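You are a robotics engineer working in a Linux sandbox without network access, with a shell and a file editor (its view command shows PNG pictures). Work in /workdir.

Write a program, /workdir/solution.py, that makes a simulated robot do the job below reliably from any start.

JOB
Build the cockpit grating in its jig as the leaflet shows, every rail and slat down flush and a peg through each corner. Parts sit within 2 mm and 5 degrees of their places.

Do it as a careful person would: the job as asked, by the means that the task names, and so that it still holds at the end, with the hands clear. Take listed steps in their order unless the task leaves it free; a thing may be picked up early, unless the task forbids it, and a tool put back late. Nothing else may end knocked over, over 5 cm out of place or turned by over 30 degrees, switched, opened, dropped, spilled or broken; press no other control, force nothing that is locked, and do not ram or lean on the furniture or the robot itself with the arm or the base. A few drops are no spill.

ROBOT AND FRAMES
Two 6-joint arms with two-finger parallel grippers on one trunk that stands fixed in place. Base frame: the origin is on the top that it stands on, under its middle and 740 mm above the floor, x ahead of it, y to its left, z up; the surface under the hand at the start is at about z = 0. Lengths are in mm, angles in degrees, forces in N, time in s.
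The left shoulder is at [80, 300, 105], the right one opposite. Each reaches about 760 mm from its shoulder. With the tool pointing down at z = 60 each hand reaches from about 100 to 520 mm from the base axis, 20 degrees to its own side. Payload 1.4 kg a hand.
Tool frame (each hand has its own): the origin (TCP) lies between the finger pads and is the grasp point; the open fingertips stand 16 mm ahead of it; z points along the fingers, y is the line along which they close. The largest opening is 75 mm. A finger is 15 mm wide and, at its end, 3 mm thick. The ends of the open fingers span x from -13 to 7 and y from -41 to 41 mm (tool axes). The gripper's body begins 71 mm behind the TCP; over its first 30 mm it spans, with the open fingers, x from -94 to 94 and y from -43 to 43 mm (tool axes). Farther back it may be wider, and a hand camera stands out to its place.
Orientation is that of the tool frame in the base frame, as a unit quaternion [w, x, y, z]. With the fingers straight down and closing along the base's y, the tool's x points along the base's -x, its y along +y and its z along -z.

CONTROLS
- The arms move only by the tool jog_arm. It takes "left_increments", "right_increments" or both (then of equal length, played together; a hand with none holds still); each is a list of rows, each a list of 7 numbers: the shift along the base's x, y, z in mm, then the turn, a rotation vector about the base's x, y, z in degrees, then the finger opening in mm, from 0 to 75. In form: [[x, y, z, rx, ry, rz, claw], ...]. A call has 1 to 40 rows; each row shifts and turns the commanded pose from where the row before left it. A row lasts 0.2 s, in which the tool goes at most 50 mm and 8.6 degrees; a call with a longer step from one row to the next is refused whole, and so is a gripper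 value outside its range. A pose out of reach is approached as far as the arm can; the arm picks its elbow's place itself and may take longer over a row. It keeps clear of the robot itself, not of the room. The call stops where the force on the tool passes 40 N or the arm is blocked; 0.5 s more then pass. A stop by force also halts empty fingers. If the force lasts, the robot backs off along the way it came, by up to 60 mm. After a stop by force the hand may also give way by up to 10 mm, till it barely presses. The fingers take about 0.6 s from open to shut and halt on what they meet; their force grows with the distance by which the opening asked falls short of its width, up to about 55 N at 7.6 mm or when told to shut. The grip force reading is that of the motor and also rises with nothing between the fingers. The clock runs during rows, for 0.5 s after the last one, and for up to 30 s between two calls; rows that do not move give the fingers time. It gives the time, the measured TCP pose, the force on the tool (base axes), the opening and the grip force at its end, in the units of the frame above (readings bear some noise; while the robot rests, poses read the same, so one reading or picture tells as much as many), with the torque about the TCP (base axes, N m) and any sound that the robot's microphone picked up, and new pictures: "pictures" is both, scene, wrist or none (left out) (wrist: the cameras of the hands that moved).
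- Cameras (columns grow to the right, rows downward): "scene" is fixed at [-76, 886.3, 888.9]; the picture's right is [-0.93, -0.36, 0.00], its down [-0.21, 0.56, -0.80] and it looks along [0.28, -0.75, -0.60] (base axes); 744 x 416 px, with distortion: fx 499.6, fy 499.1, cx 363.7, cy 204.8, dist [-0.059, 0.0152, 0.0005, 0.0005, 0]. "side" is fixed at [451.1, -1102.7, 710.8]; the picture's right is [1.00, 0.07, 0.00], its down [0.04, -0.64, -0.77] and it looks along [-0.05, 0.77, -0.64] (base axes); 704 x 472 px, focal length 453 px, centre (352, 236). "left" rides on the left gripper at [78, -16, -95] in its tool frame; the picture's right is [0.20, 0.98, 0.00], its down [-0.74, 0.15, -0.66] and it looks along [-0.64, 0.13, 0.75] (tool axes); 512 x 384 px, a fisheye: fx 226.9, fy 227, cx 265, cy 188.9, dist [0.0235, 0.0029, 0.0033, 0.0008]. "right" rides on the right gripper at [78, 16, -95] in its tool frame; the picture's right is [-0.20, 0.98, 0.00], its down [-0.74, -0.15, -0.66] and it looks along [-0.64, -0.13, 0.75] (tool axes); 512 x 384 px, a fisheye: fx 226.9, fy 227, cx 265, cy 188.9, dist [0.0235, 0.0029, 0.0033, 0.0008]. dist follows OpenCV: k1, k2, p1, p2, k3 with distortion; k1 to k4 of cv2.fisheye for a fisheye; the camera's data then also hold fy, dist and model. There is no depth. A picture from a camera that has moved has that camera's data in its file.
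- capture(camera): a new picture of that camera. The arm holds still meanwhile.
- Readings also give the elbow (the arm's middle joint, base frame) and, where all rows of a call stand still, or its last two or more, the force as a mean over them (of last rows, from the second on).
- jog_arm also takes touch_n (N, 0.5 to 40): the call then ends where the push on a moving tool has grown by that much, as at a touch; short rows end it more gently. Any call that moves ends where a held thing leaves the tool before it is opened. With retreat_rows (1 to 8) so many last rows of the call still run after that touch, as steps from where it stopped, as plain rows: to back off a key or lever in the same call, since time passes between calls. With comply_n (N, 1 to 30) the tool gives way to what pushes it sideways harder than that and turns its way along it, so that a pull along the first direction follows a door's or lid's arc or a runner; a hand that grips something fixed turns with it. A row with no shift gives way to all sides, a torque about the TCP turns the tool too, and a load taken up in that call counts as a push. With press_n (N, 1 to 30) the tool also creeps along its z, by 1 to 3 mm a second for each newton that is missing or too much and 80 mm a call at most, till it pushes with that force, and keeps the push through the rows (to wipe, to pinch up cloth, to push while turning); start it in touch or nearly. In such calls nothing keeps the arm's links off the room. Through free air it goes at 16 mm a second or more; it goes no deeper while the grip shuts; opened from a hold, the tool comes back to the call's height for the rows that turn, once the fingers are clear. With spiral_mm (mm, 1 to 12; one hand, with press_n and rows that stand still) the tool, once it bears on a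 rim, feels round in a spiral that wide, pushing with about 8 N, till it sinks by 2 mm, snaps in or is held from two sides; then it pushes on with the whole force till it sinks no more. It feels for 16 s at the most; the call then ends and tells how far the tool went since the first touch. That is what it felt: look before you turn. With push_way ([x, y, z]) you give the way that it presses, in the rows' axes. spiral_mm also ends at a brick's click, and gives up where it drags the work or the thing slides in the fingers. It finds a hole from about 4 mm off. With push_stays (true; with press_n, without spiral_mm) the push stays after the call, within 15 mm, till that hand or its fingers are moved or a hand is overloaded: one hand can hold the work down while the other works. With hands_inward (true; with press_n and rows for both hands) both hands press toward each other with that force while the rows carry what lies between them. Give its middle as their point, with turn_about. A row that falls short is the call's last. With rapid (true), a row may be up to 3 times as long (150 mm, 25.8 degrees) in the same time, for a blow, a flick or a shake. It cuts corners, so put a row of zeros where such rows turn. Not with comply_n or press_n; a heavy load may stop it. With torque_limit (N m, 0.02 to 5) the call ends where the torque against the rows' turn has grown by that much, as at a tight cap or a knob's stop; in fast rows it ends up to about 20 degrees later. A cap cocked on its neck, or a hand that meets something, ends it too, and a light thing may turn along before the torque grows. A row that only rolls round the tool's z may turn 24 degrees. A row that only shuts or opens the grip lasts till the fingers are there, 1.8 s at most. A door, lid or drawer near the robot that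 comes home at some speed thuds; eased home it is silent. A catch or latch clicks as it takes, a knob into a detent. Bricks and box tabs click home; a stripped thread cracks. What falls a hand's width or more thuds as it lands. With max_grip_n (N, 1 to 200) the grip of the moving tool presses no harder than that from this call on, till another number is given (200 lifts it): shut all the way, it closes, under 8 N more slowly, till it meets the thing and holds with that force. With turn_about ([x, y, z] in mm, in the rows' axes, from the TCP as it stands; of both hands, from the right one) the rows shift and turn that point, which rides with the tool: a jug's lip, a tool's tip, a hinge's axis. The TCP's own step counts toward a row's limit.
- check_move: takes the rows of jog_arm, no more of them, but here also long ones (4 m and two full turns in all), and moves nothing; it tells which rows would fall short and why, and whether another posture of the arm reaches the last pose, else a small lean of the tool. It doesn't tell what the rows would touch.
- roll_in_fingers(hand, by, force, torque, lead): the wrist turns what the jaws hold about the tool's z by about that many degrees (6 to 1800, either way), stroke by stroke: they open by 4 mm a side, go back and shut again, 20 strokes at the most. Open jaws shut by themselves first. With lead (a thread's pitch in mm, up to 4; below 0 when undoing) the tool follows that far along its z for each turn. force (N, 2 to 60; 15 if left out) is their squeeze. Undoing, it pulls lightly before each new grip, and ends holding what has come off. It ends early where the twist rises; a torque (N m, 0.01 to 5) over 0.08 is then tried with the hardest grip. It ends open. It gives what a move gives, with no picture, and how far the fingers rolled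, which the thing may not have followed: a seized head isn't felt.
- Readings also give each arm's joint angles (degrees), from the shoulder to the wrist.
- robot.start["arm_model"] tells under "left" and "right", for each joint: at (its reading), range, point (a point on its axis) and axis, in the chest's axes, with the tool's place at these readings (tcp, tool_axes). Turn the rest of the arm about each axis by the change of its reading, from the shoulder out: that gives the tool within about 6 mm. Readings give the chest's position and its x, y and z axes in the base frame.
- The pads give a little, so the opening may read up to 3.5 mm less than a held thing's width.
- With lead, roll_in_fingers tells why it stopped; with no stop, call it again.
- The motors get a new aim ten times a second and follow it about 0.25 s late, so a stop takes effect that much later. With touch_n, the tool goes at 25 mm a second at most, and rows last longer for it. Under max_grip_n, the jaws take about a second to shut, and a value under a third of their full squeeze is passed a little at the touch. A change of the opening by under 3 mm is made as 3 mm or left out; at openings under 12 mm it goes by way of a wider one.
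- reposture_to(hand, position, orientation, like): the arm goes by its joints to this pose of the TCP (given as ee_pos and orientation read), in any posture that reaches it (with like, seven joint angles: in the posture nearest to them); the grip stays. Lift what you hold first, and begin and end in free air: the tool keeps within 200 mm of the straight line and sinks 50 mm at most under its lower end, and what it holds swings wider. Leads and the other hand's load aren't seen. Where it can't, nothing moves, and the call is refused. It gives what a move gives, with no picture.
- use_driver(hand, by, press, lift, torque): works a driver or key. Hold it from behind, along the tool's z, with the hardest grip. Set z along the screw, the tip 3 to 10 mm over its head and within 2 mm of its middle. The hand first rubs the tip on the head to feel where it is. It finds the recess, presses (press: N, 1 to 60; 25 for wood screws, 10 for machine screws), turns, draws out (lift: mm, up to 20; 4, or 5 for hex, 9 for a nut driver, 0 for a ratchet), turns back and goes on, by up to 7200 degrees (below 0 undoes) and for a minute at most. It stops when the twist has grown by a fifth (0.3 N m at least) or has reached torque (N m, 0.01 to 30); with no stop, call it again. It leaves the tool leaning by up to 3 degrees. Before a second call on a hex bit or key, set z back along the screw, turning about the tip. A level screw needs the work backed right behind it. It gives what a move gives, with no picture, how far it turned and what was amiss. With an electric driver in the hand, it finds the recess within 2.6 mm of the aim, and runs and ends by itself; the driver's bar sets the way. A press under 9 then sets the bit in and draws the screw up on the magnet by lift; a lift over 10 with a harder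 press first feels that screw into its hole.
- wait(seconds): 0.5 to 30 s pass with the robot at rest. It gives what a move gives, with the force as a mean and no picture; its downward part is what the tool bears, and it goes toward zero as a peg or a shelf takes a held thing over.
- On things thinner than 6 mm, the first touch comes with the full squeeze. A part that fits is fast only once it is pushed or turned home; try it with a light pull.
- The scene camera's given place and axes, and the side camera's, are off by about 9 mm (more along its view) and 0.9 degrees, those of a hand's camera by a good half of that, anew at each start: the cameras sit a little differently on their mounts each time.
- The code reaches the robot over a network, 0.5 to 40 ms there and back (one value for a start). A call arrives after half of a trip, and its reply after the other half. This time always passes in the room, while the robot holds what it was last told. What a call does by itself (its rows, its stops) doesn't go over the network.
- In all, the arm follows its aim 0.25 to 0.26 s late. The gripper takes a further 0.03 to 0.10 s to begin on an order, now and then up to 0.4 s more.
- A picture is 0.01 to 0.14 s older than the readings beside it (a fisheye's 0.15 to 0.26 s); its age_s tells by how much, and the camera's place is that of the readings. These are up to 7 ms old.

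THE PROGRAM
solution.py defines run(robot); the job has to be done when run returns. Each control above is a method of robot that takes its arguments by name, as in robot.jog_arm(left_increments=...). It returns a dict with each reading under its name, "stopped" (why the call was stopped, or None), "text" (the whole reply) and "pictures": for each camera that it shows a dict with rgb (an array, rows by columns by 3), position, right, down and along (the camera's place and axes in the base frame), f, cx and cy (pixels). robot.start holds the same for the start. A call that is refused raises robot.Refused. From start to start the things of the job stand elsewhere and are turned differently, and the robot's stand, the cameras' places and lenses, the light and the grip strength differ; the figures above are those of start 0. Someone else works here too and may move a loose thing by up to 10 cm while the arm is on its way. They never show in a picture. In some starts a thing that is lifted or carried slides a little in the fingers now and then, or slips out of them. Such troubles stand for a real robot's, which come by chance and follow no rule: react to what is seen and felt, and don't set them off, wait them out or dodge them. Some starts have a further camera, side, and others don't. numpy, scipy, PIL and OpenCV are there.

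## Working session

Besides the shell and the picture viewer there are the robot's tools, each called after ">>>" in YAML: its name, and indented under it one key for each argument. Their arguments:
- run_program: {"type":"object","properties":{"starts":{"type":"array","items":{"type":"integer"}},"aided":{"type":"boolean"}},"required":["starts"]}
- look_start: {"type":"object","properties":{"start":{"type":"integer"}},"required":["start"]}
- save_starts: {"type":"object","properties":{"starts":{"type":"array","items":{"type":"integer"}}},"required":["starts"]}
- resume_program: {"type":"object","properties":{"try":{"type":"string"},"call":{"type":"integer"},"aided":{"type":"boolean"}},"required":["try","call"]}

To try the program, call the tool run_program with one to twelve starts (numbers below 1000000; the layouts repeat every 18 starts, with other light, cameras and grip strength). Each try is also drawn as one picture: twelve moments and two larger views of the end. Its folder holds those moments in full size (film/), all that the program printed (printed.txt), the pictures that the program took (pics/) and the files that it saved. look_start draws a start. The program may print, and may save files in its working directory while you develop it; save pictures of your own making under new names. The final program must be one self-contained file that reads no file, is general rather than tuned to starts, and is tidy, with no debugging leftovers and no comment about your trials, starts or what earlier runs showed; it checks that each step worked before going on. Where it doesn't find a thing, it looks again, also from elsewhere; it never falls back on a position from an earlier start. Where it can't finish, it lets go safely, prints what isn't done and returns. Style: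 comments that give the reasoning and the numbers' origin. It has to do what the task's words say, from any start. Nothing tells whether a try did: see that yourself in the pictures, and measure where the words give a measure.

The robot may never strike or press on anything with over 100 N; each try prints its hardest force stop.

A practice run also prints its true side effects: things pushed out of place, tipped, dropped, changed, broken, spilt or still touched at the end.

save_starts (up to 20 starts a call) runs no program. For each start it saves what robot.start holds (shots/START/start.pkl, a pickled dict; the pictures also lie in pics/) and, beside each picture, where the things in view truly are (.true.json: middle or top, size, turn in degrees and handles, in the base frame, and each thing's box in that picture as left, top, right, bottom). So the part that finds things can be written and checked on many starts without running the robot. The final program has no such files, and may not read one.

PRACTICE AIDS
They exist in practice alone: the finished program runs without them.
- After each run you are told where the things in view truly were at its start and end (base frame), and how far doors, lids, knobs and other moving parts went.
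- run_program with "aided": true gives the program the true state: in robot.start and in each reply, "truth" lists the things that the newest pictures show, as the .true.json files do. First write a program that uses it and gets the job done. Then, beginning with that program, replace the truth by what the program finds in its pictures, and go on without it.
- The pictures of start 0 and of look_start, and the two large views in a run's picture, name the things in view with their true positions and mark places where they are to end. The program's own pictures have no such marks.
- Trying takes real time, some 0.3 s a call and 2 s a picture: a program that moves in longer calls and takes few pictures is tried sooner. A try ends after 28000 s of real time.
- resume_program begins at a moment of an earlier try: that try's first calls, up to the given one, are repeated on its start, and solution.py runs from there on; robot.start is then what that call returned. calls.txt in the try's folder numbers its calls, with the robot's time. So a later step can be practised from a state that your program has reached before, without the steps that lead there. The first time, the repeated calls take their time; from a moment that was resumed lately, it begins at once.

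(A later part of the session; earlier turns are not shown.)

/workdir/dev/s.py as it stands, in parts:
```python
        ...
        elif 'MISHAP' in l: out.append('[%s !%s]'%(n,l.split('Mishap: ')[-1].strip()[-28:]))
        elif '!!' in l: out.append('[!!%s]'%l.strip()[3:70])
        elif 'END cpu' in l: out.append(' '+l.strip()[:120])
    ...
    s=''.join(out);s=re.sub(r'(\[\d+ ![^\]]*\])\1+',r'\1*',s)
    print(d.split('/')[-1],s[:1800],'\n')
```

```bash
cd /workdir; python dev/s.py 038 | cut -c1-1900; grep -h -A6 'DROPPED' runs/038_start*/out.txt | grep -c DROPPED; grep -h 'FALLEN' runs/038_start*/out.txt | sort | uniq -c
```

```text
038_start1  S50 50:lr(321,51)r[62 !slipped out (test)][62 lost lr(393,-102)]I 68:lr(298,-100)rD[86 lost lr(128,56)]I 91:lr(342,-28)rW+ 114:lr(126,60)rD 133:lr(231,-741)rW+ 153:sr(156,-504)rW+ 176:sr(201,-332)rW+ 199:cp(511,-339)rW+ 220:cp(437,-318)rW+ 243:cp(546,-460)rW+ 263:cp(561,-696)rD 284:cp(401,-678)rW+ 305:lb(339,153)rW+ 328:lb(364,214)l[!!337 stopped in row 5 (left hand): the held thing left the tool; the][337 !the long bearer slipped out][337 lost lb(368,213)]I 344:lb(482,310)l[356 !slipped out (test)][356 lost lb(402,-139)]I 364:lb(419,-111)rD[382 lost lb(326,79)]I 386:lb(325,80)r~W+ 409:lb(363,214)lD 427:lb(302,91)r[440 !slipped out (test)][440 lost lb(396,-97)]I 446:lb(400,5)rD[464 lost lb(325,97)]I 471:lb(325,98)rW+ 497:cs(501,-456)rW+ 522:cs(245,-641)rW+ 543:cs(438,-443)r[555 !slipped out (test)][555 lost cs(435,-291)]I 561:cs(441,-330)r~W+ 582:cs(360,-397)rW+ 606:cs(607,-498)r~D 627:cs(424,-444)rW+ 648:CHECK #656 t1268 END cpu 186 mem 344 open {} 

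038_start12  S50 50:cs(463,-393)rD 69:lr(357,-29)rW+ 93:lr(396,39)rW+ 117:sr(134,-525)rW+ 137:sr(309,-462)r[149 !slipped out (test)][149 lost sr(481,-329)]I 156:sr(461,-355)r[168 !slipped out (test)][168 lost sr(484,-314)]I 174:sr(462,-343)r[186 !slipped out (test)][186 lost sr(487,-298)]I 192:sr(465,-339)rD[211 lost sr(95,-565)]I 216:sr(96,-564)r[228 !slipped out (test)][228 lost sr(502,-266)]I 234:sr(488,-320)rW+ 255:cp(234,-386)rW+ 275:cp(414,-387)rW+ 295:cp(371,-331)rWp+ 318:cp(662,-534)rD 337:cp(390,-710)rW+ 361:lb(415,110)rW+ 386:lb(360,200)lW+ 411:lb(274,312)l[413 lost lb(274,312)][413 !something has been moved]I 417:lb(297,226)l[!!425 stopped in row 5 (left hand): the held thing left the tool; the][425 !the long bearer slipped out][425 lost lb(298,225)]I 431:lb(293,227)lD 448:lb(271,114)rW+ 475:cs(365,-444)rW+ 497:cs(187,-717)rW+ 524:cs(511,-450)rW+ 548:cs(583,-470)rW+ 577:cs(531,-698)r~D 603:cs(303,-725)r~W+ 632:CHECK #639 t1219 END cpu 181 mem 579 open {} 

038_start16  S50 50:lr(356,-27)rW+ 73:lr(390,47)r[!!84 stopped in row 5 (right hand): the held thing left the tool; the][84 !the long rail slipped out][84 lost lr(435,-100)]I 90:lr(423,-51)r[94 lost lr(423,-50)][94 !something has been moved]I 100:lr(429,44)rW+ 121:sr(332,-459)rW+ 142:sr(248,-457)rW+ 162:cp(451,-534)rW+ 183:cp(328,-643)rW+ 204:cp(512,-338)rWp+ 228:cp(581,-473)rW+ 250:lb(414,98)rW+ 273:lb(413,173)rW+ 297:lb(485,301)lD 316:lb(353,23)rW+ 338:cs(425,-423)r[350 !slipped out (test)][350 lost cs(470,-291)]I 362:cs(458,-330)l~[375 lost cs(458,-330)][375 !the grip missed]I S419{'cross slat': 1} 419:cs(171,-370)rW+ 442:cs(524,-462)rW+ 466:cs(457,-707)rW+ 487:SWING[493 lost cs(593,-534)]I S537{'cross slat': 1} 537:SWING[547 lost cs(613,-489)]I S590{'cross slat': 1} 590:cs(616,-508)r~D 608:cs(249,-682)rW+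 S668{'cross slat': 1} 668:CHECK[676 rej cp(522,-281)]P S721{'cross slat': 1}I 729:cs(469,-350)r[741 !slipped out (test)][741 lost cs(403,-248)]I 748:cs(471,-300)r~W+ 772:CHECK #779 t1636 END cpu 229 mem 360 open {} 

038_start2  S50 50:lr(339,93)rW+ 72:lr(244,2)lW+ 94:sr(120,-491)rW+ 115:sr(218,-374)rW+ 138:cp(450,-498)rW+ 160:cp(478,-549)rWpp+ 184:cp(414,-671)rW+ 211:cp(567,-394)rWpp+ 238:lb(433,170)l[252 !slipped out (test)][252 lost lb(336,-92)]I 259:lb(322,-66)r[271 !slipped out (test)][271 lost lb(339,-93)]I 277:lb(322,-88)rD[!!294 None | ['right hand out of reach, approached as far as the arm ][294 !the arm was stopped] 295:lb(61,-562)r~[304 lost lb(64,-558)][304 !the grip missed]I 309:lb(75,-556)rW+ 331:lb(307,232)lW+ 356:lb(255,340)lD 373:lb(260,148)rW+ 401:cs(474,-387)r~W+ 426:cs(274,-414)r[439 !slipped out (test)][439 lost cs(298,-263)]I 445:cs(311,-274)r~W+ 467:cs(413,-368)r[479 !slipped out (test)][479 lost cs(417,-247)]I 486:cs(434,-292)rD[504 lost cs(421,249)]I 510:cs(344,-357)r~W~+ 535:cs(425,253)lW~+ 557:SWING[566 lost cs(652,-476)]I 574:cs(645,-466)rWW+ 612:CHECK #619 t1245 END cpu 173 mem 344 open {} 

038_start3  S50 50:lr(388,42)rW+ 73:lr(333,-26)rW+ 93:sr(303,-490)rW+ 115:sr(197,-323)r[!!123 stopped in row 6 (right hand): the held thing left the tool; th][123 !the short rail slipped out][123 lost sr(196,-323)]I 129:sr(198,-327)rW+ 153:cp(107,-414)rW+ 175:cp(240,-532)rW+ 195:cp(414,-550)rW+ 215:cp(589,-542)rWp+ 242:lb(373,109)rW+ 264:lb(474,153)lD 284:lb(362,65)rW+ 307:lb(341,243)lD 325:lb(265,97)rW+ 350:cs(369,-438)r[362 !slipped out (test)][362 lost cs(390,-329)]I 368:cs(419,-426)rW+ 392:cs(468,-434)rW+ 418:cs(692,-441)rD 446:cs(509,-428)rW+ 467:cs(377,-331)rD[485 lost cs(197,-610)]I 490:cs(199,-609)r[!!500 stopped in row 11 (right hand): the held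 thing left the tool; t][500 !the cross slat slipped out][500 lost cs(356,-474)]I 506:cs(330,-506)r[518 !slipped out (test)][518 lost cs(407,-318)]I 525:cs(414,-369)rD[543 lost cs(322,-480)]I 547:cs(325,-475)r[559 !slipped out (test)][559 lost cs(400,-283)]I 565:cs(419,-339)r~D 582:cs(439,-443)rW+ 603:cs(708,-596)r~D 621:cs(277,-578)rW+ 642:CHECK #650 t1245 END cpu 176 mem 358 open {} 

038_start5  S50 50:lr(370,37)rW+ 70:lr(299,-36)rW+ 91:sr(302,-455)rW+ 115:sr(175,-511)rW+ 136:cp(333,-595)rW+ 156:cp(149,-369)rW+ 176:cp(568,-554)rW+ 200:cp(589,-520)rW+ 225:lb(333,110)rW+ 248:lb(435,294)lD 266:lb(372,51)r[281 !slipped out (test)][281 lost lb(416,-131)]I 287:lb(378,209)lD 305:lb(340,91)r[318 !slipped out (test)][318 lost lb(409,-159)]I 325:lb(417,-188)rD[!!341 None | ["right hand out of reach, approached as far as the arm ][341 !the arm was stopped] 342:lb(291,159)l~D[362 lost lb(520,222)]I 366:lb(518,221)lD 383:lb(177,-95)r[398 !the fingers were held up] 398:lb(177,-94)rW+ 427:lb(435,-33)rD[!!447 None | ["right hand out of reach, approached as far as the arm ][447 !the arm was stopped] 448:lb(432,168)l~[452 lost lb(426,168)][452 !something has been moved]I 456:lb(427,189)lD[!!471 None | ["left hand out of reach, approached as far as the arm c][471 !the arm was stopped] 472:lb(309,298)l~D[!!499 None | ["left hand out of reach, approached as far as the arm c][499 !the arm was stopped] 500:lb(522,291)l~[503 lost lb(522,291)][503 !something has been moved]I 507:lb(531,308)lD[534 lost lb(494,143)]I 538:lb(494,142)lD 556:lb(427,17)r[571 !slipped out (test)][571 lost lb(407,-158)]I 578:lb(417,-136)rD[603 lost lb(196,-698)]I 607:lb(194,-698)r[!!617 stopped in row 5 (right hand): the held thing left the tool; th][617 !the long bearer slipped out][617 lost lb(194,-695)]I[!!622 None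 | ['right hand out of reach, approached as far as the arm ][622 !the arm was stopped][!!623 None | ['right hand out of reach, approached as far as the arm ][!!624 None | ['right hand out of reach, approached as far as the arm ][624 !the arm was stopped][!!626 None | ['right hand out of reach, approached as far as the arm ][626 !the arm was stopped][!!627 None | ['right hand out of reach, approac 

038_start8  S50 50:lr(267,12)rW+ 71:lr(207,-48)r[83 !slipped out (test)][83 lost lr(238,-66)]I 89:lr(214,5)lD[108 lost lr(522,275)]I 112:lr(523,276)lD[121 !no free way]D[121 !no free way]D[121 !no free way]D[121 !no free way]D[121 !no free way]D[121 !no free way]D[121 !no free way]D[121 !no free way]D[121 !no free way]D[121 !no free way]D[121 !no free way]D[121 !no free way]D[121 !no free way]D[121 !no free way]D[121 !no free way]D[121 !no free way]D[121 !no free way]D[121 !no free way]D[121 !no free way]D[121 !no free way]D[121 !no free way]D[121 !no free way]D[121 !no free way]D[121 !no free way]D[121 !no free way] #121 t244 END cpu 57 mem 380 open {'long rail': [0], 'short rail': [0, 1], 'corner peg': [0, 1, 2, 3], 'long bearer': [0 

038_start9  S50 50:lr(356,-86)rW+ 73:lr(367,4)l[76 lost lr(367,3)][76 !something has been moved]I 81:lr(286,5)rW+ 104:sr(265,-467)rW+ 127:sr(169,-375)rW+ 147:cp(334,-559)rWppp+ 172:cp(312,-694)rW+ 195:cp(486,-563)rW+ 218:cp(519,-483)rWpp+ 242:lb(392,52)rW+ 264:lb(381,94)rW+ 288:lb(405,230)lD 306:lb(310,15)rD 324:lb(316,18)r[336 !slipped out (test)][336 lost lb(385,-172)]I 342:lb(378,-139)rW+ 363:cs(424,-495)r[375 !slipped out (test)][375 lost cs(406,-379)]I 381:cs(371,-468)r~D 398:cs(325,-507)rWW+ 428:cs(425,-726)r[441 !slipped out (test)][441 lost cs(491,-295)]I 447:cs(462,-335)rD[466 lost cs(482,138)]I 471:cs(393,-376)r[484 !slipped out (test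)][484 lost cs(396,-368)]I 490:cs(641,-606)rD 510:cs(324,-682)rW+ 533:cs(659,-532)rD 550:cs(467,-497)rW+ 571:cs(482,139)lD[!!587 None | ["left hand out of reach, approached as far as the arm c][587 !the arm was stopped] 588:cs(265,110)l~[!!589 stopped in row 4 (left hand): the held thing left the tool; the][589 !the arm was stopped] 590:cs(265,110)l~D 608:cs(291,128)rWWW[648 !the part doesn't go in]D 656:CHECK 662:cs(328,-509)rWWW[698 !the part doesn't go in]D 706:CHECK 712:cs(332,-520)rWWW[748 !the part doesn't go in]D 756:CHECK 762:cs(178,-9)rWWW[804 !the part doesn't go in]D~ 812:CHECK 819:cs(337,-510)rWWW[860 !the part doesn't go in]D 868:CHECK 875:cs(215,-546)rWWW[920 !the part doesn't go in]D 928:CHECK[934 rej cp(259,-329)]P 938:cs(360,-516)rWWW[978 !the part doesn't go in]D 986:CHECK 992:cs(251,-502)rWWW[1035 !the part doesn't go in]D 1043:CHECK 1050:cs(203,-12)rWWW[1090 !the part doesn't go in]D 1098:CHECK 1105:cs(219,-2)rWWW[1144 !the part doesn't go in]D #1152 t2301 END cpu 364 mem 389 open {'cross slat': [0, 1]} 

26
      1     FALLEN False [ 428.4 -358.7   25.1]
     31     FALLEN True None
```

```bash
cd /workdir && tail -45 runs/038_start8/out.txt | cut -c1-200 | uniq -c | head -50
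```

```text
      1 #121 t244 SETDOWN [-112.7 154.3 6.8|-20.8 -17.5 78.8] 5.5
      1    #121 t244 MISHAP <run_path>.Mishap: no free way
      1 #121 t244 SETDOWN [-112.7 154.3 6.8|-20.8 -17.5 78.8] 5.5
      1    #121 t244 MISHAP <run_path>.Mishap: no free way
      1 #121 t244 SETDOWN [-112.7 154.3 6.8|-20.8 -17.5 78.8] 5.5
      1    #121 t244 MISHAP <run_path>.Mishap: no free way
      1 #121 t244 SETDOWN [-112.7 154.3 6.8|-20.8 -17.5 78.8] 5.5
      1    #121 t244 MISHAP <run_path>.Mishap: no free way
      1 #121 t244 SETDOWN [-112.7 154.3 6.8|-20.8 -17.5 78.8] 5.5
      1    #121 t244 MISHAP <run_path>.Mishap: no free way
      1 #121 t244 SETDOWN [-112.7 154.3 6.8|-20.8 -17.5 78.8] 5.5
      1    #121 t244 MISHAP <run_path>.Mishap: no free way
      1 #121 t244 SETDOWN [-112.7 154.3 6.8|-20.8 -17.5 78.8] 5.5
      1    #121 t244 MISHAP <run_path>.Mishap: no free way
      1 #121 t244 SETDOWN [-112.7 154.3 6.8|-20.8 -17.5 78.8] 5.5
      1    #121 t244 MISHAP <run_path>.Mishap: no free way
      1 #121 t244 SETDOWN [-112.7 154.3 6.8|-20.8 -17.5 78.8] 5.5
      1    #121 t244 MISHAP <run_path>.Mishap: no free way
      1 #121 t244 SETDOWN [-112.7 154.3 6.8|-20.8 -17.5 78.8] 5.5
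      1    #121 t244 MISHAP <run_path>.Mishap: no free way
      1 #121 t244 SETDOWN [-112.7 154.3 6.8|-20.8 -17.5 78.8] 5.5
      1    #121 t244 MISHAP <run_path>.Mishap: no free way
      1 #121 t244 SETDOWN [-112.7 154.3 6.8|-20.8 -17.5 78.8] 5.5
      1    #121 t244 MISHAP <run_path>.Mishap: no free way
      1 #121 t244 SETDOWN [-112.7 154.3 6.8|-20.8 -17.5 78.8] 5.5
      1    #121 t244 MISHAP <run_path>.Mishap: no free way
      1 #121 t244 SETDOWN [-112.7 154.3 6.8|-20.8 -17.5 78.8] 5.5
      1    #121 t244 MISHAP <run_path>.Mishap: no free way
      1 #121 t244 SETDOWN [-112.7 154.3 6.8|-20.8 -17.5 78.8] 5.5
      1    #121 t244 MISHAP <run_path>.Mishap: no free way
      1 #121 t244 SETDOWN [-112.7 154.3 6.8|-20.8 -17.5 78.8] 5.5
      1    #121 t244 MISHAP <run_path>.Mishap: no free way
      1 #121 t244 SETDOWN [-112.7 154.3 6.8|-20.8 -17.5 78.8] 5.5
      1    #121 t244 MISHAP <run_path>.Mishap: no free way
      1 #121 t244 SETDOWN [-112.7 154.3 6.8|-20.8 -17.5 78.8] 5.5
      1    #121 t244 MISHAP <run_path>.Mishap: no free way
      1 #121 t244 SETDOWN [-112.7 154.3 6.8|-20.8 -17.5 78.8] 5.5
      1    #121 t244 MISHAP <run_path>.Mishap: no free way
      1 #121 t244 SETDOWN [-112.7 154.3 6.8|-20.8 -17.5 78.8] 5.5
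      1    #121 t244 MISHAP <run_path>.Mishap: no free way
      1 #121 t244 SETDOWN [-112.7 154.3 6.8|-20.8 -17.5 78.8] 5.5
      1    #121 t244 MISHAP <run_path>.Mishap: no free way
      1 #121 t244 SETDOWN [-112.7 154.3 6.8|-20.8 -17.5 78.8] 5.5
      1    #121 t244 MISHAP <run_path>.Mishap: no free way
      1 #121 t244 END cpu 57 mem 380 open {'long rail': [0], 'short rail': [0, 1], 'corner peg': [0, 1, 2, 3], 'long bearer': [0, 1, 2], 'cross slat': [0, 1, 2, 3, 4]}
```

```bash
cd /workdir && sed -n '/#608 /,/#662 /p' runs/038_start9/out.txt | cut -c1-220 | head -70; cat dev/o.py
```

```text
#608 t1129 FETCH cs(291,128) right tip [-24.3   0.    9.5] tilt 10 askew -0 spots 0 q [ 62.  49. -35. -23.   6.  53.]
    look 611 drift 0.05 0.2  
    look 613 drift 0.10 0.4  
    glide miss 1.3 
    gripped 18.6
    look 618 drift 0.00 0.0 hold [-1.1 0.0 1.6|-0.2 -0.4 -0.3] 0.67/66 
#618 t1152 PUTIN cross slat 1 gap 3.5 q [ 12.   6.  26. -37.   7.  81.]
    look 620 drift 0.12 1.2 hold [-1.1 0.0 1.5|-0.2 -0.4 -0.2] 0.33/57 ['l(655,-263)0.38/65', 'cs(346,-238)0.33/57']
   #620 t1157 WORK (1, 1)
    look 625 drift 0.22 0.3 hold [-1.2 0.1 1.6|-0.2 -0.4 -0.2] 0.43/62 ['l(655,-263)0.40/22', 'lr(392,-149)0.54/35', 'cp(259,-329)0.49/24', 'cs(391,-240)0.47/35', 'cs(346,-237)0.43/62']
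      at [2.1 5.0 29.7|7.9 0.4 -0.0]
    glide miss 1.2 
    ran 14 [1.3 1.1 7.7|-0.5 0.1 0.9]
    look 629 drift 0.60 2.8 hold [-1.2 0.2 1.6|-0.1 -0.5 -0.2] 0.41/45 ['l(655,-263)0.21/33', 'cp(259,-329)0.43/29', 'cs(391,-240)0.54/34', 'cs(348,-240)0.41/45']
      END [-0.5 1.4 9.6|-0.9 0.1 0.6] F [-0.6, -0.9, 11.2]
   #631 t1180 WORK (1, -1)
    look 633 drift 0.26 1.0 hold [-1.2 0.2 1.6|-0.1 -0.5 -0.1] 0.34/60 ['l(655,-263)0.26/60', 'cs(352,-235)0.34/60']
      at [4.5 -3.7 31.8|-8.2 0.1 -0.3]
    glide miss 1.3 
    ran 14 [1.4 3.4 7.4|0.2 -0.0 0.3]
    look 637 drift 0.26 2.8 hold [-1.3 0.2 1.6|-0.1 -0.5 -0.1] 0.44/49 ['l(655,-263)0.23/29', 'cp(259,-329)0.33/29', 'cs(347,-240)0.44/49']
      END [-0.7 1.9 9.7|0.2 -0.0 0.3] F [0.3, -0.9, 11.7]
   #639 t1197 WORK (-1, 1)
    look 641 drift 0.08 1.1 hold [-1.3 0.2 1.5|-0.0 -0.6 -0.0] 0.35/58 ['l(655,-263)0.38/20', 'cp(259,-329)0.43/25', 'cs(347,-244)0.35/58']
      at [-4.7 3.9 31.8|7.8 -0.2 -0.2]
    glide miss 1.2 
    ran 14 [0.1 -1.0 8.3|-0.9 0.1 -0.2]
    look 646 drift 0.42 2.0 hold [-1.2 0.2 1.5|-0.0 -0.6 0.0] 0.31/49 ['l(655,-263)0.24/33', 'cp(259,-329)0.41/30', 'cs(349,-238)0.31/49']
      END [1.1 0.2 9.6|-1.2 0.2 -0.1] F [-2.3, 1.4, 10.9]
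   #648 t1216 MISHAP <run_path>.Mishap: the part doesn't go in
#648 t1216 SETDOWN [329.2 -507.4 0.0|0.0 0.0 39.2] 9.0
    look 650 drift 0.07 0.5 hold [-1.2 0.3 1.3|-0.0 -0.6 0.1] 0.55/66 ['cs(327,-509)0.55/66']
      at [-270.2 21.6 43.3|-0.0 0.3 -50.6]
    look 656 drift 0.11 0.6  
#656 t1233 CHECK
    look 658 drift 0.28 1.1  
    look 660 drift 0.14 0.5  ['cs(328,-509)0.55/37']
    look 662 drift 0.29 0.7  
      review lr(391,-330) [0.5 0.5] ['0.79/146', '0.82/61', '0.86/60']
      review lr(392,-149) [0.6 0.8] ['0.82/191', '0.79/169', '0.77/163']
      review sr(524,-240) [ 0.3 -0. ] ['0.76/114', '0.82/120', '0.83/113']
      review sr(259,-239) [0.8 0.6] ['0.73/136', '0.84/97', '0.60/72']
      review cp(259,-329) [0.4 0.7] ['0.72/17', '0.00/0', '0.00/0']
      review cp(523,-330) [0.5 0.3] ['0.79/19', '0.98/14', '0.79/13']
      review cp(524,-150) [ 0.2 -0.1] ['0.84/18', '0.94/12', '0.56/15']
      review cp(259,-149) [ 0.2 -0.2] ['0.78/18', '0.80/11', '0.97/11']
      review lb(392,-198) [ 0.8 -0. ] ['0.81/188', '0.85/145', '0.82/124']
      review lb(391,-282) [0.7 0.3] ['0.82/178', '0.68/69', '0.86/79']
      review lb(391,-240) [ 0.9 -0.3] ['0.77/151', '0.83/140', '0.79/127']
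      review cs(392,-240) [ 0.5 -0.2] ['0.70/37', '0.58/34', '0.71/61']
      review cs(475,-240) [0.6 1.1] ['0.60/77', '0.85/45', '0.78/59']
      review cs(433,-240) [0.5 0.6] ['0.69/62', '0.65/47', '0.78/56']
#662 t1247 FETCH cs(328,-509) right tip [-19.4   0.   10. ] tilt 30 askew 0 spots 0 q [-49.  15.  20. -38.  27.  92.]
import sys,cv2,numpy as np
run=sys.argv[1];ims=[cv2.imread('/workdir/runs/%s/o%04d.jpg'%(run,int(n))) for n in sys.argv[2:]]
while len(ims)%2 and len(ims)>1: ims.append(ims[0]*0)
cv2.imwrite('/tmp/a.png',np.vstack([np.hstack(ims[k:k+2]) for k in range(0,len(ims),2)]))
```

```bash
cd /workdir && python dev/o.py 038_start9 613 625 629 $(grep -A3 '#762 ' runs/038_start9/out.txt | grep look | tail -1 | awk '{print $2}'); sed -n '/#447 /,/#490 /p;/#571 /,/#608 /p;/#762 /,/#780 /p' runs/038_start9/out.txt | cut -c1-200 | head -80
```

```text
#447 t813 FETCH cs(462,-335) right tip [-27.    0.   10.8] tilt 1 askew 1 spots 200 q [ -7.  29.  -8. -25.  -2. -63.]
    look 449 drift 0.08 0.9  
    look 451 drift 0.06 0.8  ['l(655,-263)0.43/44']
    glide miss 1.8 
    gripped 19.0
    look 457 drift 0.11 0.5 hold [-1.6 0.3 -0.8|0.1 -0.1 -0.1] 0.68/99 ['l(655,-263)0.31/48']
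#457 t840 SETDOWN [483.7 136.9 17.5|-115.0 2.6 -1.7] 3.5
    look 459 drift 0.00 0.0 hold [-1.7 0.2 -0.4|0.2 -0.2 -0.1] 0.76/107 
    look 466 drift 0.12 0.5  
   #466 t856 LOST cs(482,138)
#466 t856 INSPECT [482.9 139.   13.3]
    look 469 drift 0.00 0.0  NO EDGES
    look 471 drift 0.06 0.1  
    absent {} last ['cs(482,140)[482.2 130.1 10.0|3.3 125.8 125.7]']
    truth [([485.0, 140.0, 10.0], 90, [0.0, 20.0])]
#471 t870 FETCH cs(393,-376) right tip [59.7  0.   9.5] tilt 10 askew 0 spots 0 q [-10.  30.  -2. -40.  -1.  10.]
    look 474 drift 0.07 0.4  ['cp(524,-150)0.52/21']
    look 476 drift 0.12 0.3  ['cs(391,-240)0.47/13']
    glide miss 0.9 
    glide miss 1.2 
    gripped 19.0
    look 481 drift 0.11 0.2 hold [1.2 0.1 0.6|0.2 -0.1 0.2] 0.97/57 ['l(655,-263)0.53/35', 'cs(391,-240)0.55/19']
#481 t888 PUTIN cross slat 4 gap 5.5 q [ 20.  37. -17. -26.   7.  74.]
   DROPPED at [ 396. -368.   61.]
   #484 t891 MISHAP <run_path>.Mishap: slipped out (test)
   #484 t891 LOST cs(396,-368)
#484 t891 INSPECT [ 396.2 -368.    71. ]
    look 486 drift 0.20 0.3  
    look 488 drift 0.12 0.6  ['cs(391,-240)0.44/30']
    look 490 drift 0.19 0.5  
    FALLEN True None
    absent {} last ['cs(395,-387)[395.0 -397.1 10.6|-89.6 1.5 -1.5]']
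    truth [([399.0, -388.0, 10.0], 90, [0.0, 20.0])]
#490 t907 FETCH cs(641,-606) right tip [-15.9   0.   10.3] tilt 44 askew -0 spots 250 q [-29.  57. -39. -64.   7.  13.]
   #571 t1049 ACCEPT cs(433,-239) [ 0.9 -0.9] ['0.74/43'] ('truth', [437.0, -241.0, 22.0], 0, [12.0, 32.0])
#571 t1049 FETCH cs(482,139) left tip [-24.3   0.5  10. ] tilt 10 askew -0 spots 200 q [-22.  40. -18. -30.   4.  16.]
    look 574 drift 0.10 0.3  ['l(655,-263)0.35/81']
    look 576 drift 0.14 0.5  ['l(655,-263)0.34/69']
    glide miss 0.4 
    gripped 19.0
    look 581 drift 0.07 0.2 hold [-0.3 0.2 -0.9|-0.1 0.3 0.2] 0.72/125 ['l(655,-263)0.23/72', 'sr(523,-240)0.51/22', 'cp(524,-150)0.51/14']
#581 t1079 SETDOWN [263.6 105.6 4.2|-23.8 9.5 -42.7] 3.5
    look 583 drift 0.17 0.4 hold [-0.1 0.1 -1.5|-0.4 0.2 0.2] 0.61/125 ['sr(259,-239)0.40/15']
   !! 587 None | ["left hand out of reach, approached as far as the arm can: row 1 (row 1: the arm can't take that pose from this posture; short by 0.0 mm and 3.0 degrees)"]
   #587 t1091 MISHAP <run_path>.Mishap: the arm was stopped
#588 t1093 FETCH cs(265,110) left tip [-17.4   0.   10.2] tilt 44 askew -25 spots 0 q [-22. -15.  59. -75. -32.  -6.]
   !! 589 stopped in row 4 (left hand): the held thing left the tool; the commanded pose is now the measured one | ['stopped in row 4 (left hand): the held thing left the tool; the commanded pose is n
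   #589 t1095 MISHAP <run_path>.Mishap: the arm was stopped
#590 t1096 FETCH cs(265,110) left tip [-61.4   0.   10. ] tilt 38 askew -25 spots 0 q [-19. -18.  57. -59. -32. -14.]
    look 593 drift 0.23 0.4  ['pr(460,-644)0.51/62', 'cp(524,-150)0.27/11', 'cp(259,-149)0.54/14', 'cs(276,120)0.13/106']
    look 595 drift 0.10 0.3  ['l(655,-263)0.33/33', 'lr(391,-330)0.54/59', 'cp(259,-149)0.36/14', 'lb(391,-198)0.54/44', 'lb(391,-282)0.55/36', 'lb(391,-240)0.43/35', 'cs(276,120)0.20/97']
    glide miss 1.3 
    gripped 18.2
    look 600 drift 0.15 0.3 hold [8.8 0.9 2.6|0.5 -0.5 1.7] 0.41/42 ['pr(460,-644)0.54/63', 'cp(259,-329)0.53/11', 'cs(274,120)0.41/42']
#600 t1112 SETDOWN [288.8 126.4 0.0|0.0 0.0 -69.4] 9.0
    look 602 drift 0.14 0.2 hold [8.7 0.9 3.0|-0.1 -0.5 2.3] 0.47/44 ['l(655,-263)0.06/30', 'sr(523,-240)0.33/15', 'cp(259,-329)0.48/11', 'cp(259,-149)0.45/11', 'lb(391,-240)0.51/14', 'cs(289,124)0.47
    look 608 drift 0.16 0.2  ['l(655,-263)0.00/21', 'sr(523,-240)0.55/26']
#608 t1129 FETCH cs(291,128) right tip [-24.3   0.    9.5] tilt 10 askew -0 spots 0 q [ 62.  49. -35. -23.   6.  53.]
#762 t1471 FETCH cs(178,-9) right tip [22.6  0.  10. ] tilt 30 askew 0 spots 0 q [ 65.  10.  25. -43.  28.  83.]
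    look 764 drift 0.05 0.2  
    look 766 drift 0.05 0.1  
    glide miss 0.8 
    gripped 18.6
    look 771 drift 0.00 0.0 hold [-0.1 0.2 -0.7|0.5 -0.4 -0.5] 0.73/67 
#771 t1490 PUTIN cross slat 1 gap 5.5 q [  8.   6.  28. -40.  27.  84.]
    look 773 drift 0.16 0.2 hold [-0.1 0.3 -0.7|0.5 -0.4 -0.5] 0.35/54 ['l(655,-263)0.17/66', 'cs(346,-242)0.35/54']
   #773 t1493 WORK (-1, 1)
    look 775 drift 0.09 0.7 hold [0.0 0.3 -0.7|0.5 -0.4 -0.5] 0.41/62 ['l(655,-263)0.18/52', 'cs(346,-245)0.41/62']
      at [-5.5 4.4 31.8|8.0 0.1 -0.2]
    glide miss 1.1 
    ran 14 [1.5 0.0 7.9|-0.3 -0.6 -0.4]
    look 782 drift 0.34 1.6 hold [0.0 0.3 -0.8|0.4 -0.2 -0.4] 0.43/26 ['l(655,-263)0.09/55', 'cs(349,-237)0.43/26']
      END [2.2 0.5 9.2|-0.3 -0.6 -0.2] F [1.7, -0.8, 12.0]
   #784 t1516 WORK (-1, -1)
    look 786 drift 0.04 0.3 hold [-0.0 0.3 -0.7|0.4 -0.2 -0.3] 0.30/52 ['l(655,-263)0.16/64', 'cs(352,-243)0.30/52']
      at [-4.1 -3.6 32.2|-7.7 0.2 -0.3]
    glide miss 1.4 
    ran 14 [2.0 2.9 7.0|0.1 -0.7 -0.1]
    look 793 drift 0.45 2.6 hold [-0.1 0.3 -0.7|0.4 -0.1 -0.3] 0.37/27 ['l(655,-263)0.11/54', 'cp(523,-150)0.55/18', 'cs(348,-237)0.37/27']
      END [2.2 1.1 8.7|-0.1 -0.8 0.3] F [-0.1, -2.1, 12.1]
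```

View /tmp/a.png

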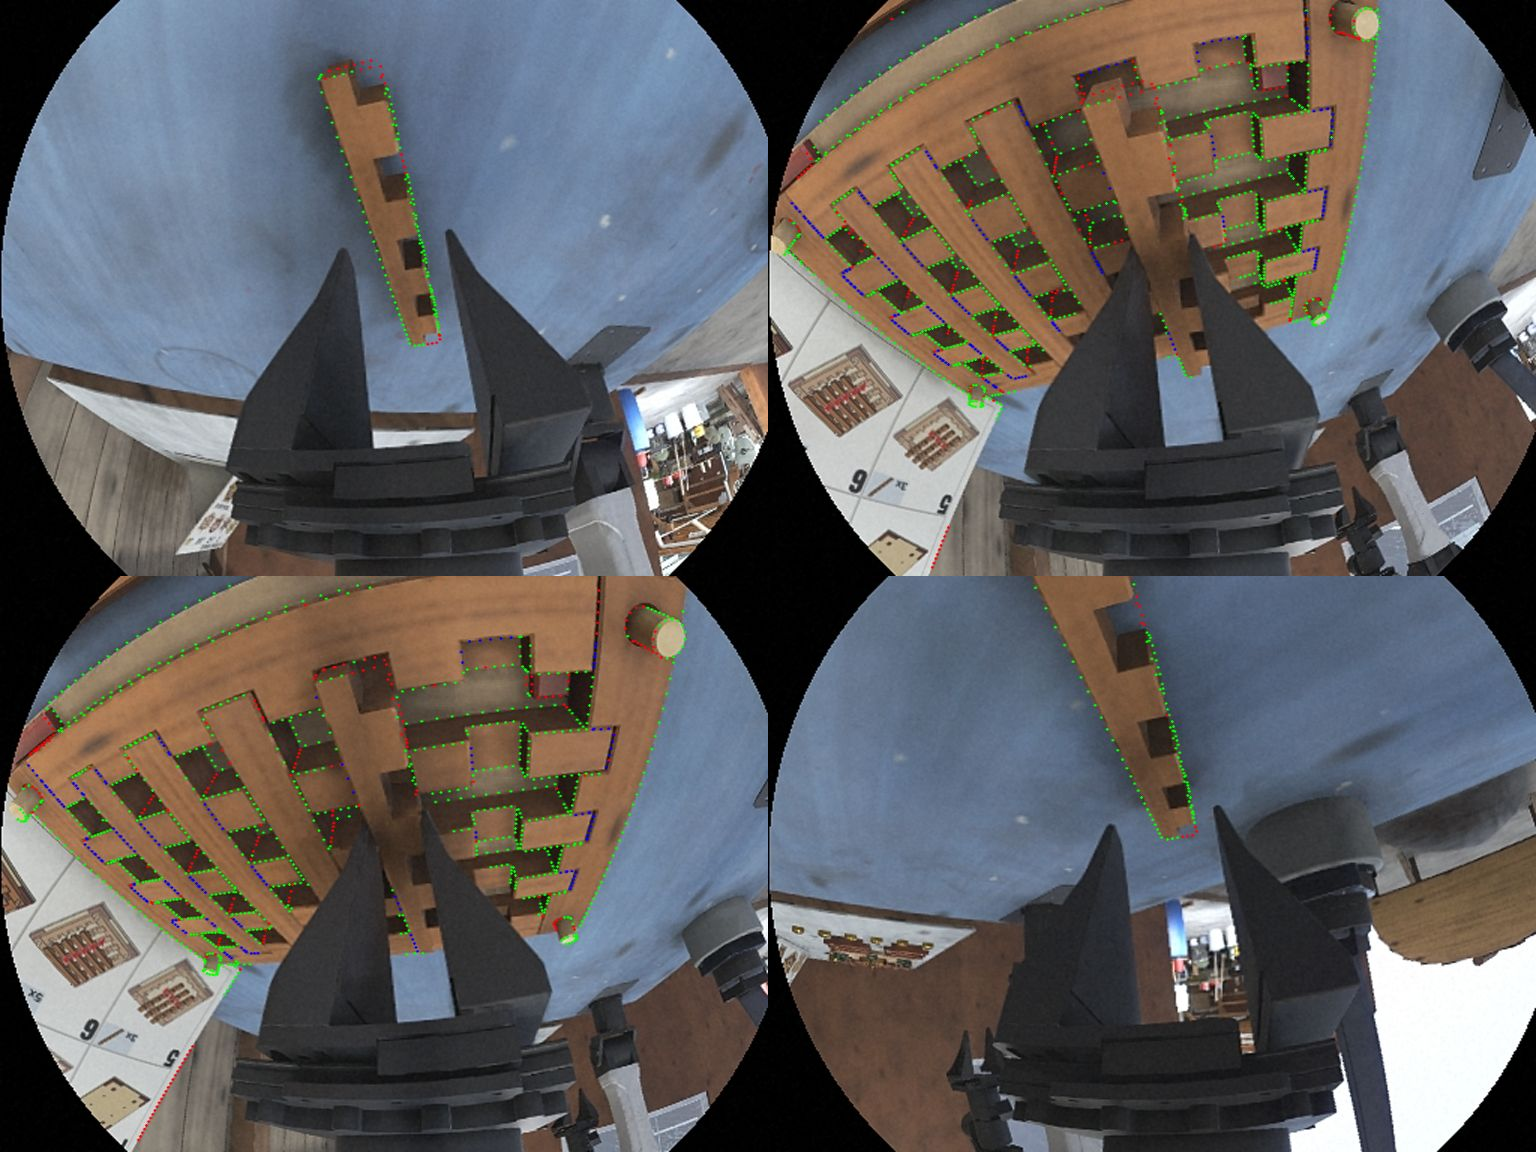

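```bash
cd /workdir && sed -n '584,590p' runs/038_start9/calls.txt | cut -c1-300; grep -h '!! ' runs/03[678]_start*/out.txt | grep -v 'left the tool' | cut -c1-260 | head -30; ls runs/038_start9 | grep -v '^look\|^o0\|^o1\|^state'
```

```text
584 1086.9 s jog_arm
585 1088.6 s jog_arm
586 1089.7 s jog_arm
587 1091.4 s jog_arm
588 1093.6 s jog_arm
589 1095.0 s jog_arm
590 1096.8 s jog_arm
   !! 89 None | ["right hand out of reach, approached as far as the arm can: row 18 (row 18: the arm would meet the robot's body; short by 2.0 mm and 6.0 degrees)"]
   !! 294 None | ['right hand out of reach, approached as far as the arm can: row 6 (row 6: joint 4 at its end (1 is at the shoulder); short by 5.0 mm and 2.0 degrees)']
   !! 341 None | ["right hand out of reach, approached as far as the arm can: row 1 (row 1: the arm can't take that pose from this posture; short by 0.0 mm and 3.0 degrees)"]
   !! 447 None | ["right hand out of reach, approached as far as the arm can: row 1 (row 1: the arm can't take that pose from this posture; short by 0.0 mm and 4.0 degrees)"]
   !! 471 None | ["left hand out of reach, approached as far as the arm can: row 1 (row 1: the arm can't take that pose from this posture; short by 0.0 mm and 3.0 degrees)"]
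   !! 499 None | ["left hand out of reach, approached as far as the arm can: row 1 (row 1: the arm can't take that pose from this posture; short by 0.0 mm and 3.0 degrees)"]
   !! 622 None | ['right hand out of reach, approached as far as the arm can: row 1 (row 1: joint 4 at its end (1 is at the shoulder); short by 6.0 mm and 1.0 degrees)']
   !! 623 None | ['right hand out of reach, approached as far as the arm can: row 1 (row 1: joint 4 at its end (1 is at the shoulder); short by 11.0 mm and 1.0 degrees)']
   !! 624 None | ['right hand out of reach, approached as far as the arm can: row 1 (row 1: joint 4 at its end (1 is at the shoulder); short by 11.0 mm and 1.0 degrees)']
   !! 626 None | ['right hand out of reach, approached as far as the arm can: row 5 (row 5: joint 4 at its end (1 is at the shoulder); short by 5.0 mm and 3.0 degrees)']
   !! 627 None | ['right hand out of reach, approached as far as the arm can: row 1 (row 1: joint 4 at its end (1 is at the shoulder); short by 12.0 mm and 1.0 degrees)']
   !! 628 None | ['right hand out of reach, approached as far as the arm can: row 1 (row 1: joint 4 at its end (1 is at the shoulder); short by 11.0 mm and 2.0 degrees)']
   !! 630 None | ['right hand out of reach, approached as far as the arm can: row 1 (row 1: joint 4 at its end (1 is at the shoulder); short by 4.0 mm and 2.0 degrees)']
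   !! 651 None | ['right hand out of reach, approached as far as the arm can: row 1 (row 1: joint 4 at its end (1 is at the shoulder); short by 7.0 mm and 1.0 degrees)']
   !! 652 None | ['right hand out of reach, approached as far as the arm can: row 1 (row 1: joint 4 at its end (1 is at the shoulder); short by 9.0 mm and 1.0 degrees)']
   !! 653 None | ['right hand out of reach, approached as far as the arm can: row 1 (row 1: joint 4 at its end (1 is at the shoulder); short by 9.0 mm and 1.0 degrees)']
   !! 655 None | ['right hand out of reach, approached as far as the arm can: row 1 (row 1: joint 4 at its end (1 is at the shoulder); short by 10.0 mm and 1.0 degrees)']
   !! 657 None | ['right hand out of reach, approached as far as the arm can: row 1 (row 1: joint 4 at its end (1 is at the shoulder); short by 8.0 mm and 1.0 degrees)']
   !! 659 None | ['right hand out of reach, approached as far as the arm can: row 1 (row 1: joint 4 at its end (1 is at the shoulder); short by 6.0 mm and 1.0 degrees)']
   !! 661 None | ['right hand out of reach, approached as far as the arm can: row 1 (row 1: joint 4 at its end (1 is at the shoulder); short by 9.0 mm and 1.0 degrees)']
   !! 663 None | ['right hand out of reach, approached as far as the arm can: row 1 (row 1: joint 4 at its end (1 is at the shoulder); short by 9.0 mm and 2.0 degrees)']
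   !! 665 None | ['right hand out of reach, approached as far as the arm can: row 1 (row 1: joint 4 at its end (1 is at the shoulder); short by 10.0 mm and 2.0 degrees)']
   !! 667 None | ['right hand out of reach, approached as far as the arm can: row 1 (row 1: joint 4 at its end (1 is at the shoulder); short by 12.0 mm and 2.0 degrees)']
   !! 669 None | ['right hand out of reach, approached as far as the arm can: row 1 (row 1: joint 4 at its end (1 is at the shoulder); short by 17.0 mm and 3.0 degrees)']
   !! 671 None | ['right hand out of reach, approached as far as the arm can: row 1 (row 1: joint 4 at its end (1 is at the shoulder); short by 8.0 mm and 2.0 degrees)']
   !! 673 None | ['right hand out of reach, approached as far as the arm can: row 1 (row 1: joint 4 at its end (1 is at the shoulder); short by 16.0 mm and 2.0 degrees)']
   !! 674 None | ['right hand out of reach, approached as far as the arm can: row 3 (row 3: joint 4 at its end (1 is at the shoulder); short by 4.0 mm and 1.0 degrees)']
   !! 675 None | ['right hand out of reach, approached as far as the arm can: row 1 (row 1: joint 4 at its end (1 is at the shoulder); short by 7.0 mm and 2.0 degrees)']
   !! 677 None | ['right hand out of reach, approached as far as the arm can: row 1 (row 1: joint 4 at its end (1 is at the shoulder); short by 10.0 mm and 2.0 degrees)']
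   !! 699 None | ['right hand out of reach, approached as far as the arm can: row 1 (row 1: joint 4 at its end (1 is at the shoulder); short by 9.0 mm and 1.0 degrees)']
calls.txt
film
film.png
moves.pkl
out.txt
pics
printed.txt
solution.py
```

```bash
cd /workdir && python dev/s.py 038 5 >/dev/null; python - <<'EOF'
import re
s=open('/workdir/dev/s.py').read().replace('s[:1800]','s[1500:5000]').replace("l.strip()[3:70]","l.strip()[3:8]")
import sys;sys.argv=['x','038','5'];exec(s)
EOF
```

```text
038_start5 ][663 !the arm was stopped][!!665 N][665 !the arm was stopped][!!667 N][667 !the arm was stopped][!!669 N][669 !the arm was stopped][!!671 N][671 !the arm was stopped][!!673 N][673 !the arm was stopped][!!674 N][!!675 N][675 !the arm was stopped][!!677 N][677 !the arm was stopped][!!699 N][699 !the arm was stopped][!!700 N][!!701 N][701 !the arm was stopped][!!703 N][703 !the arm was stopped][!!705 N][705 !the arm was stopped][!!735 N][735 !the arm was stopped][!!736 N][!!737 N][737 !the arm was stopped][!!739 N][739 !the arm was stopped][!!759 N][759 !the arm was stopped][!!760 N][!!761 N][761 !the arm was stopped][!!763 N][763 !the arm was stopped][!!764 N][!!765 N][765 !the arm was stopped][!!766 N][!!767 N][767 !the arm was stopped][!!769 N][769 !the arm was stopped] S804 804:lb(189,-700)r[816 !slipped out (test)][816 lost lb(414,-262)]I 822:lb(415,-325)r~W+ 844:cs(459,-450)rW+ 871:cs(528,-429)rW+ 903:cs(369,-458)rD 926:cs(410,-424)rW~+ 953:cs(293,-598)rW~+ 983:SWING[992 lost cs(670,-603)]I 999:cs(655,-598)rD 1025:cs(251,-671)rW~+ 1051:CHECK #1058 t2041 END cpu 311 mem 347 open {} 
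```

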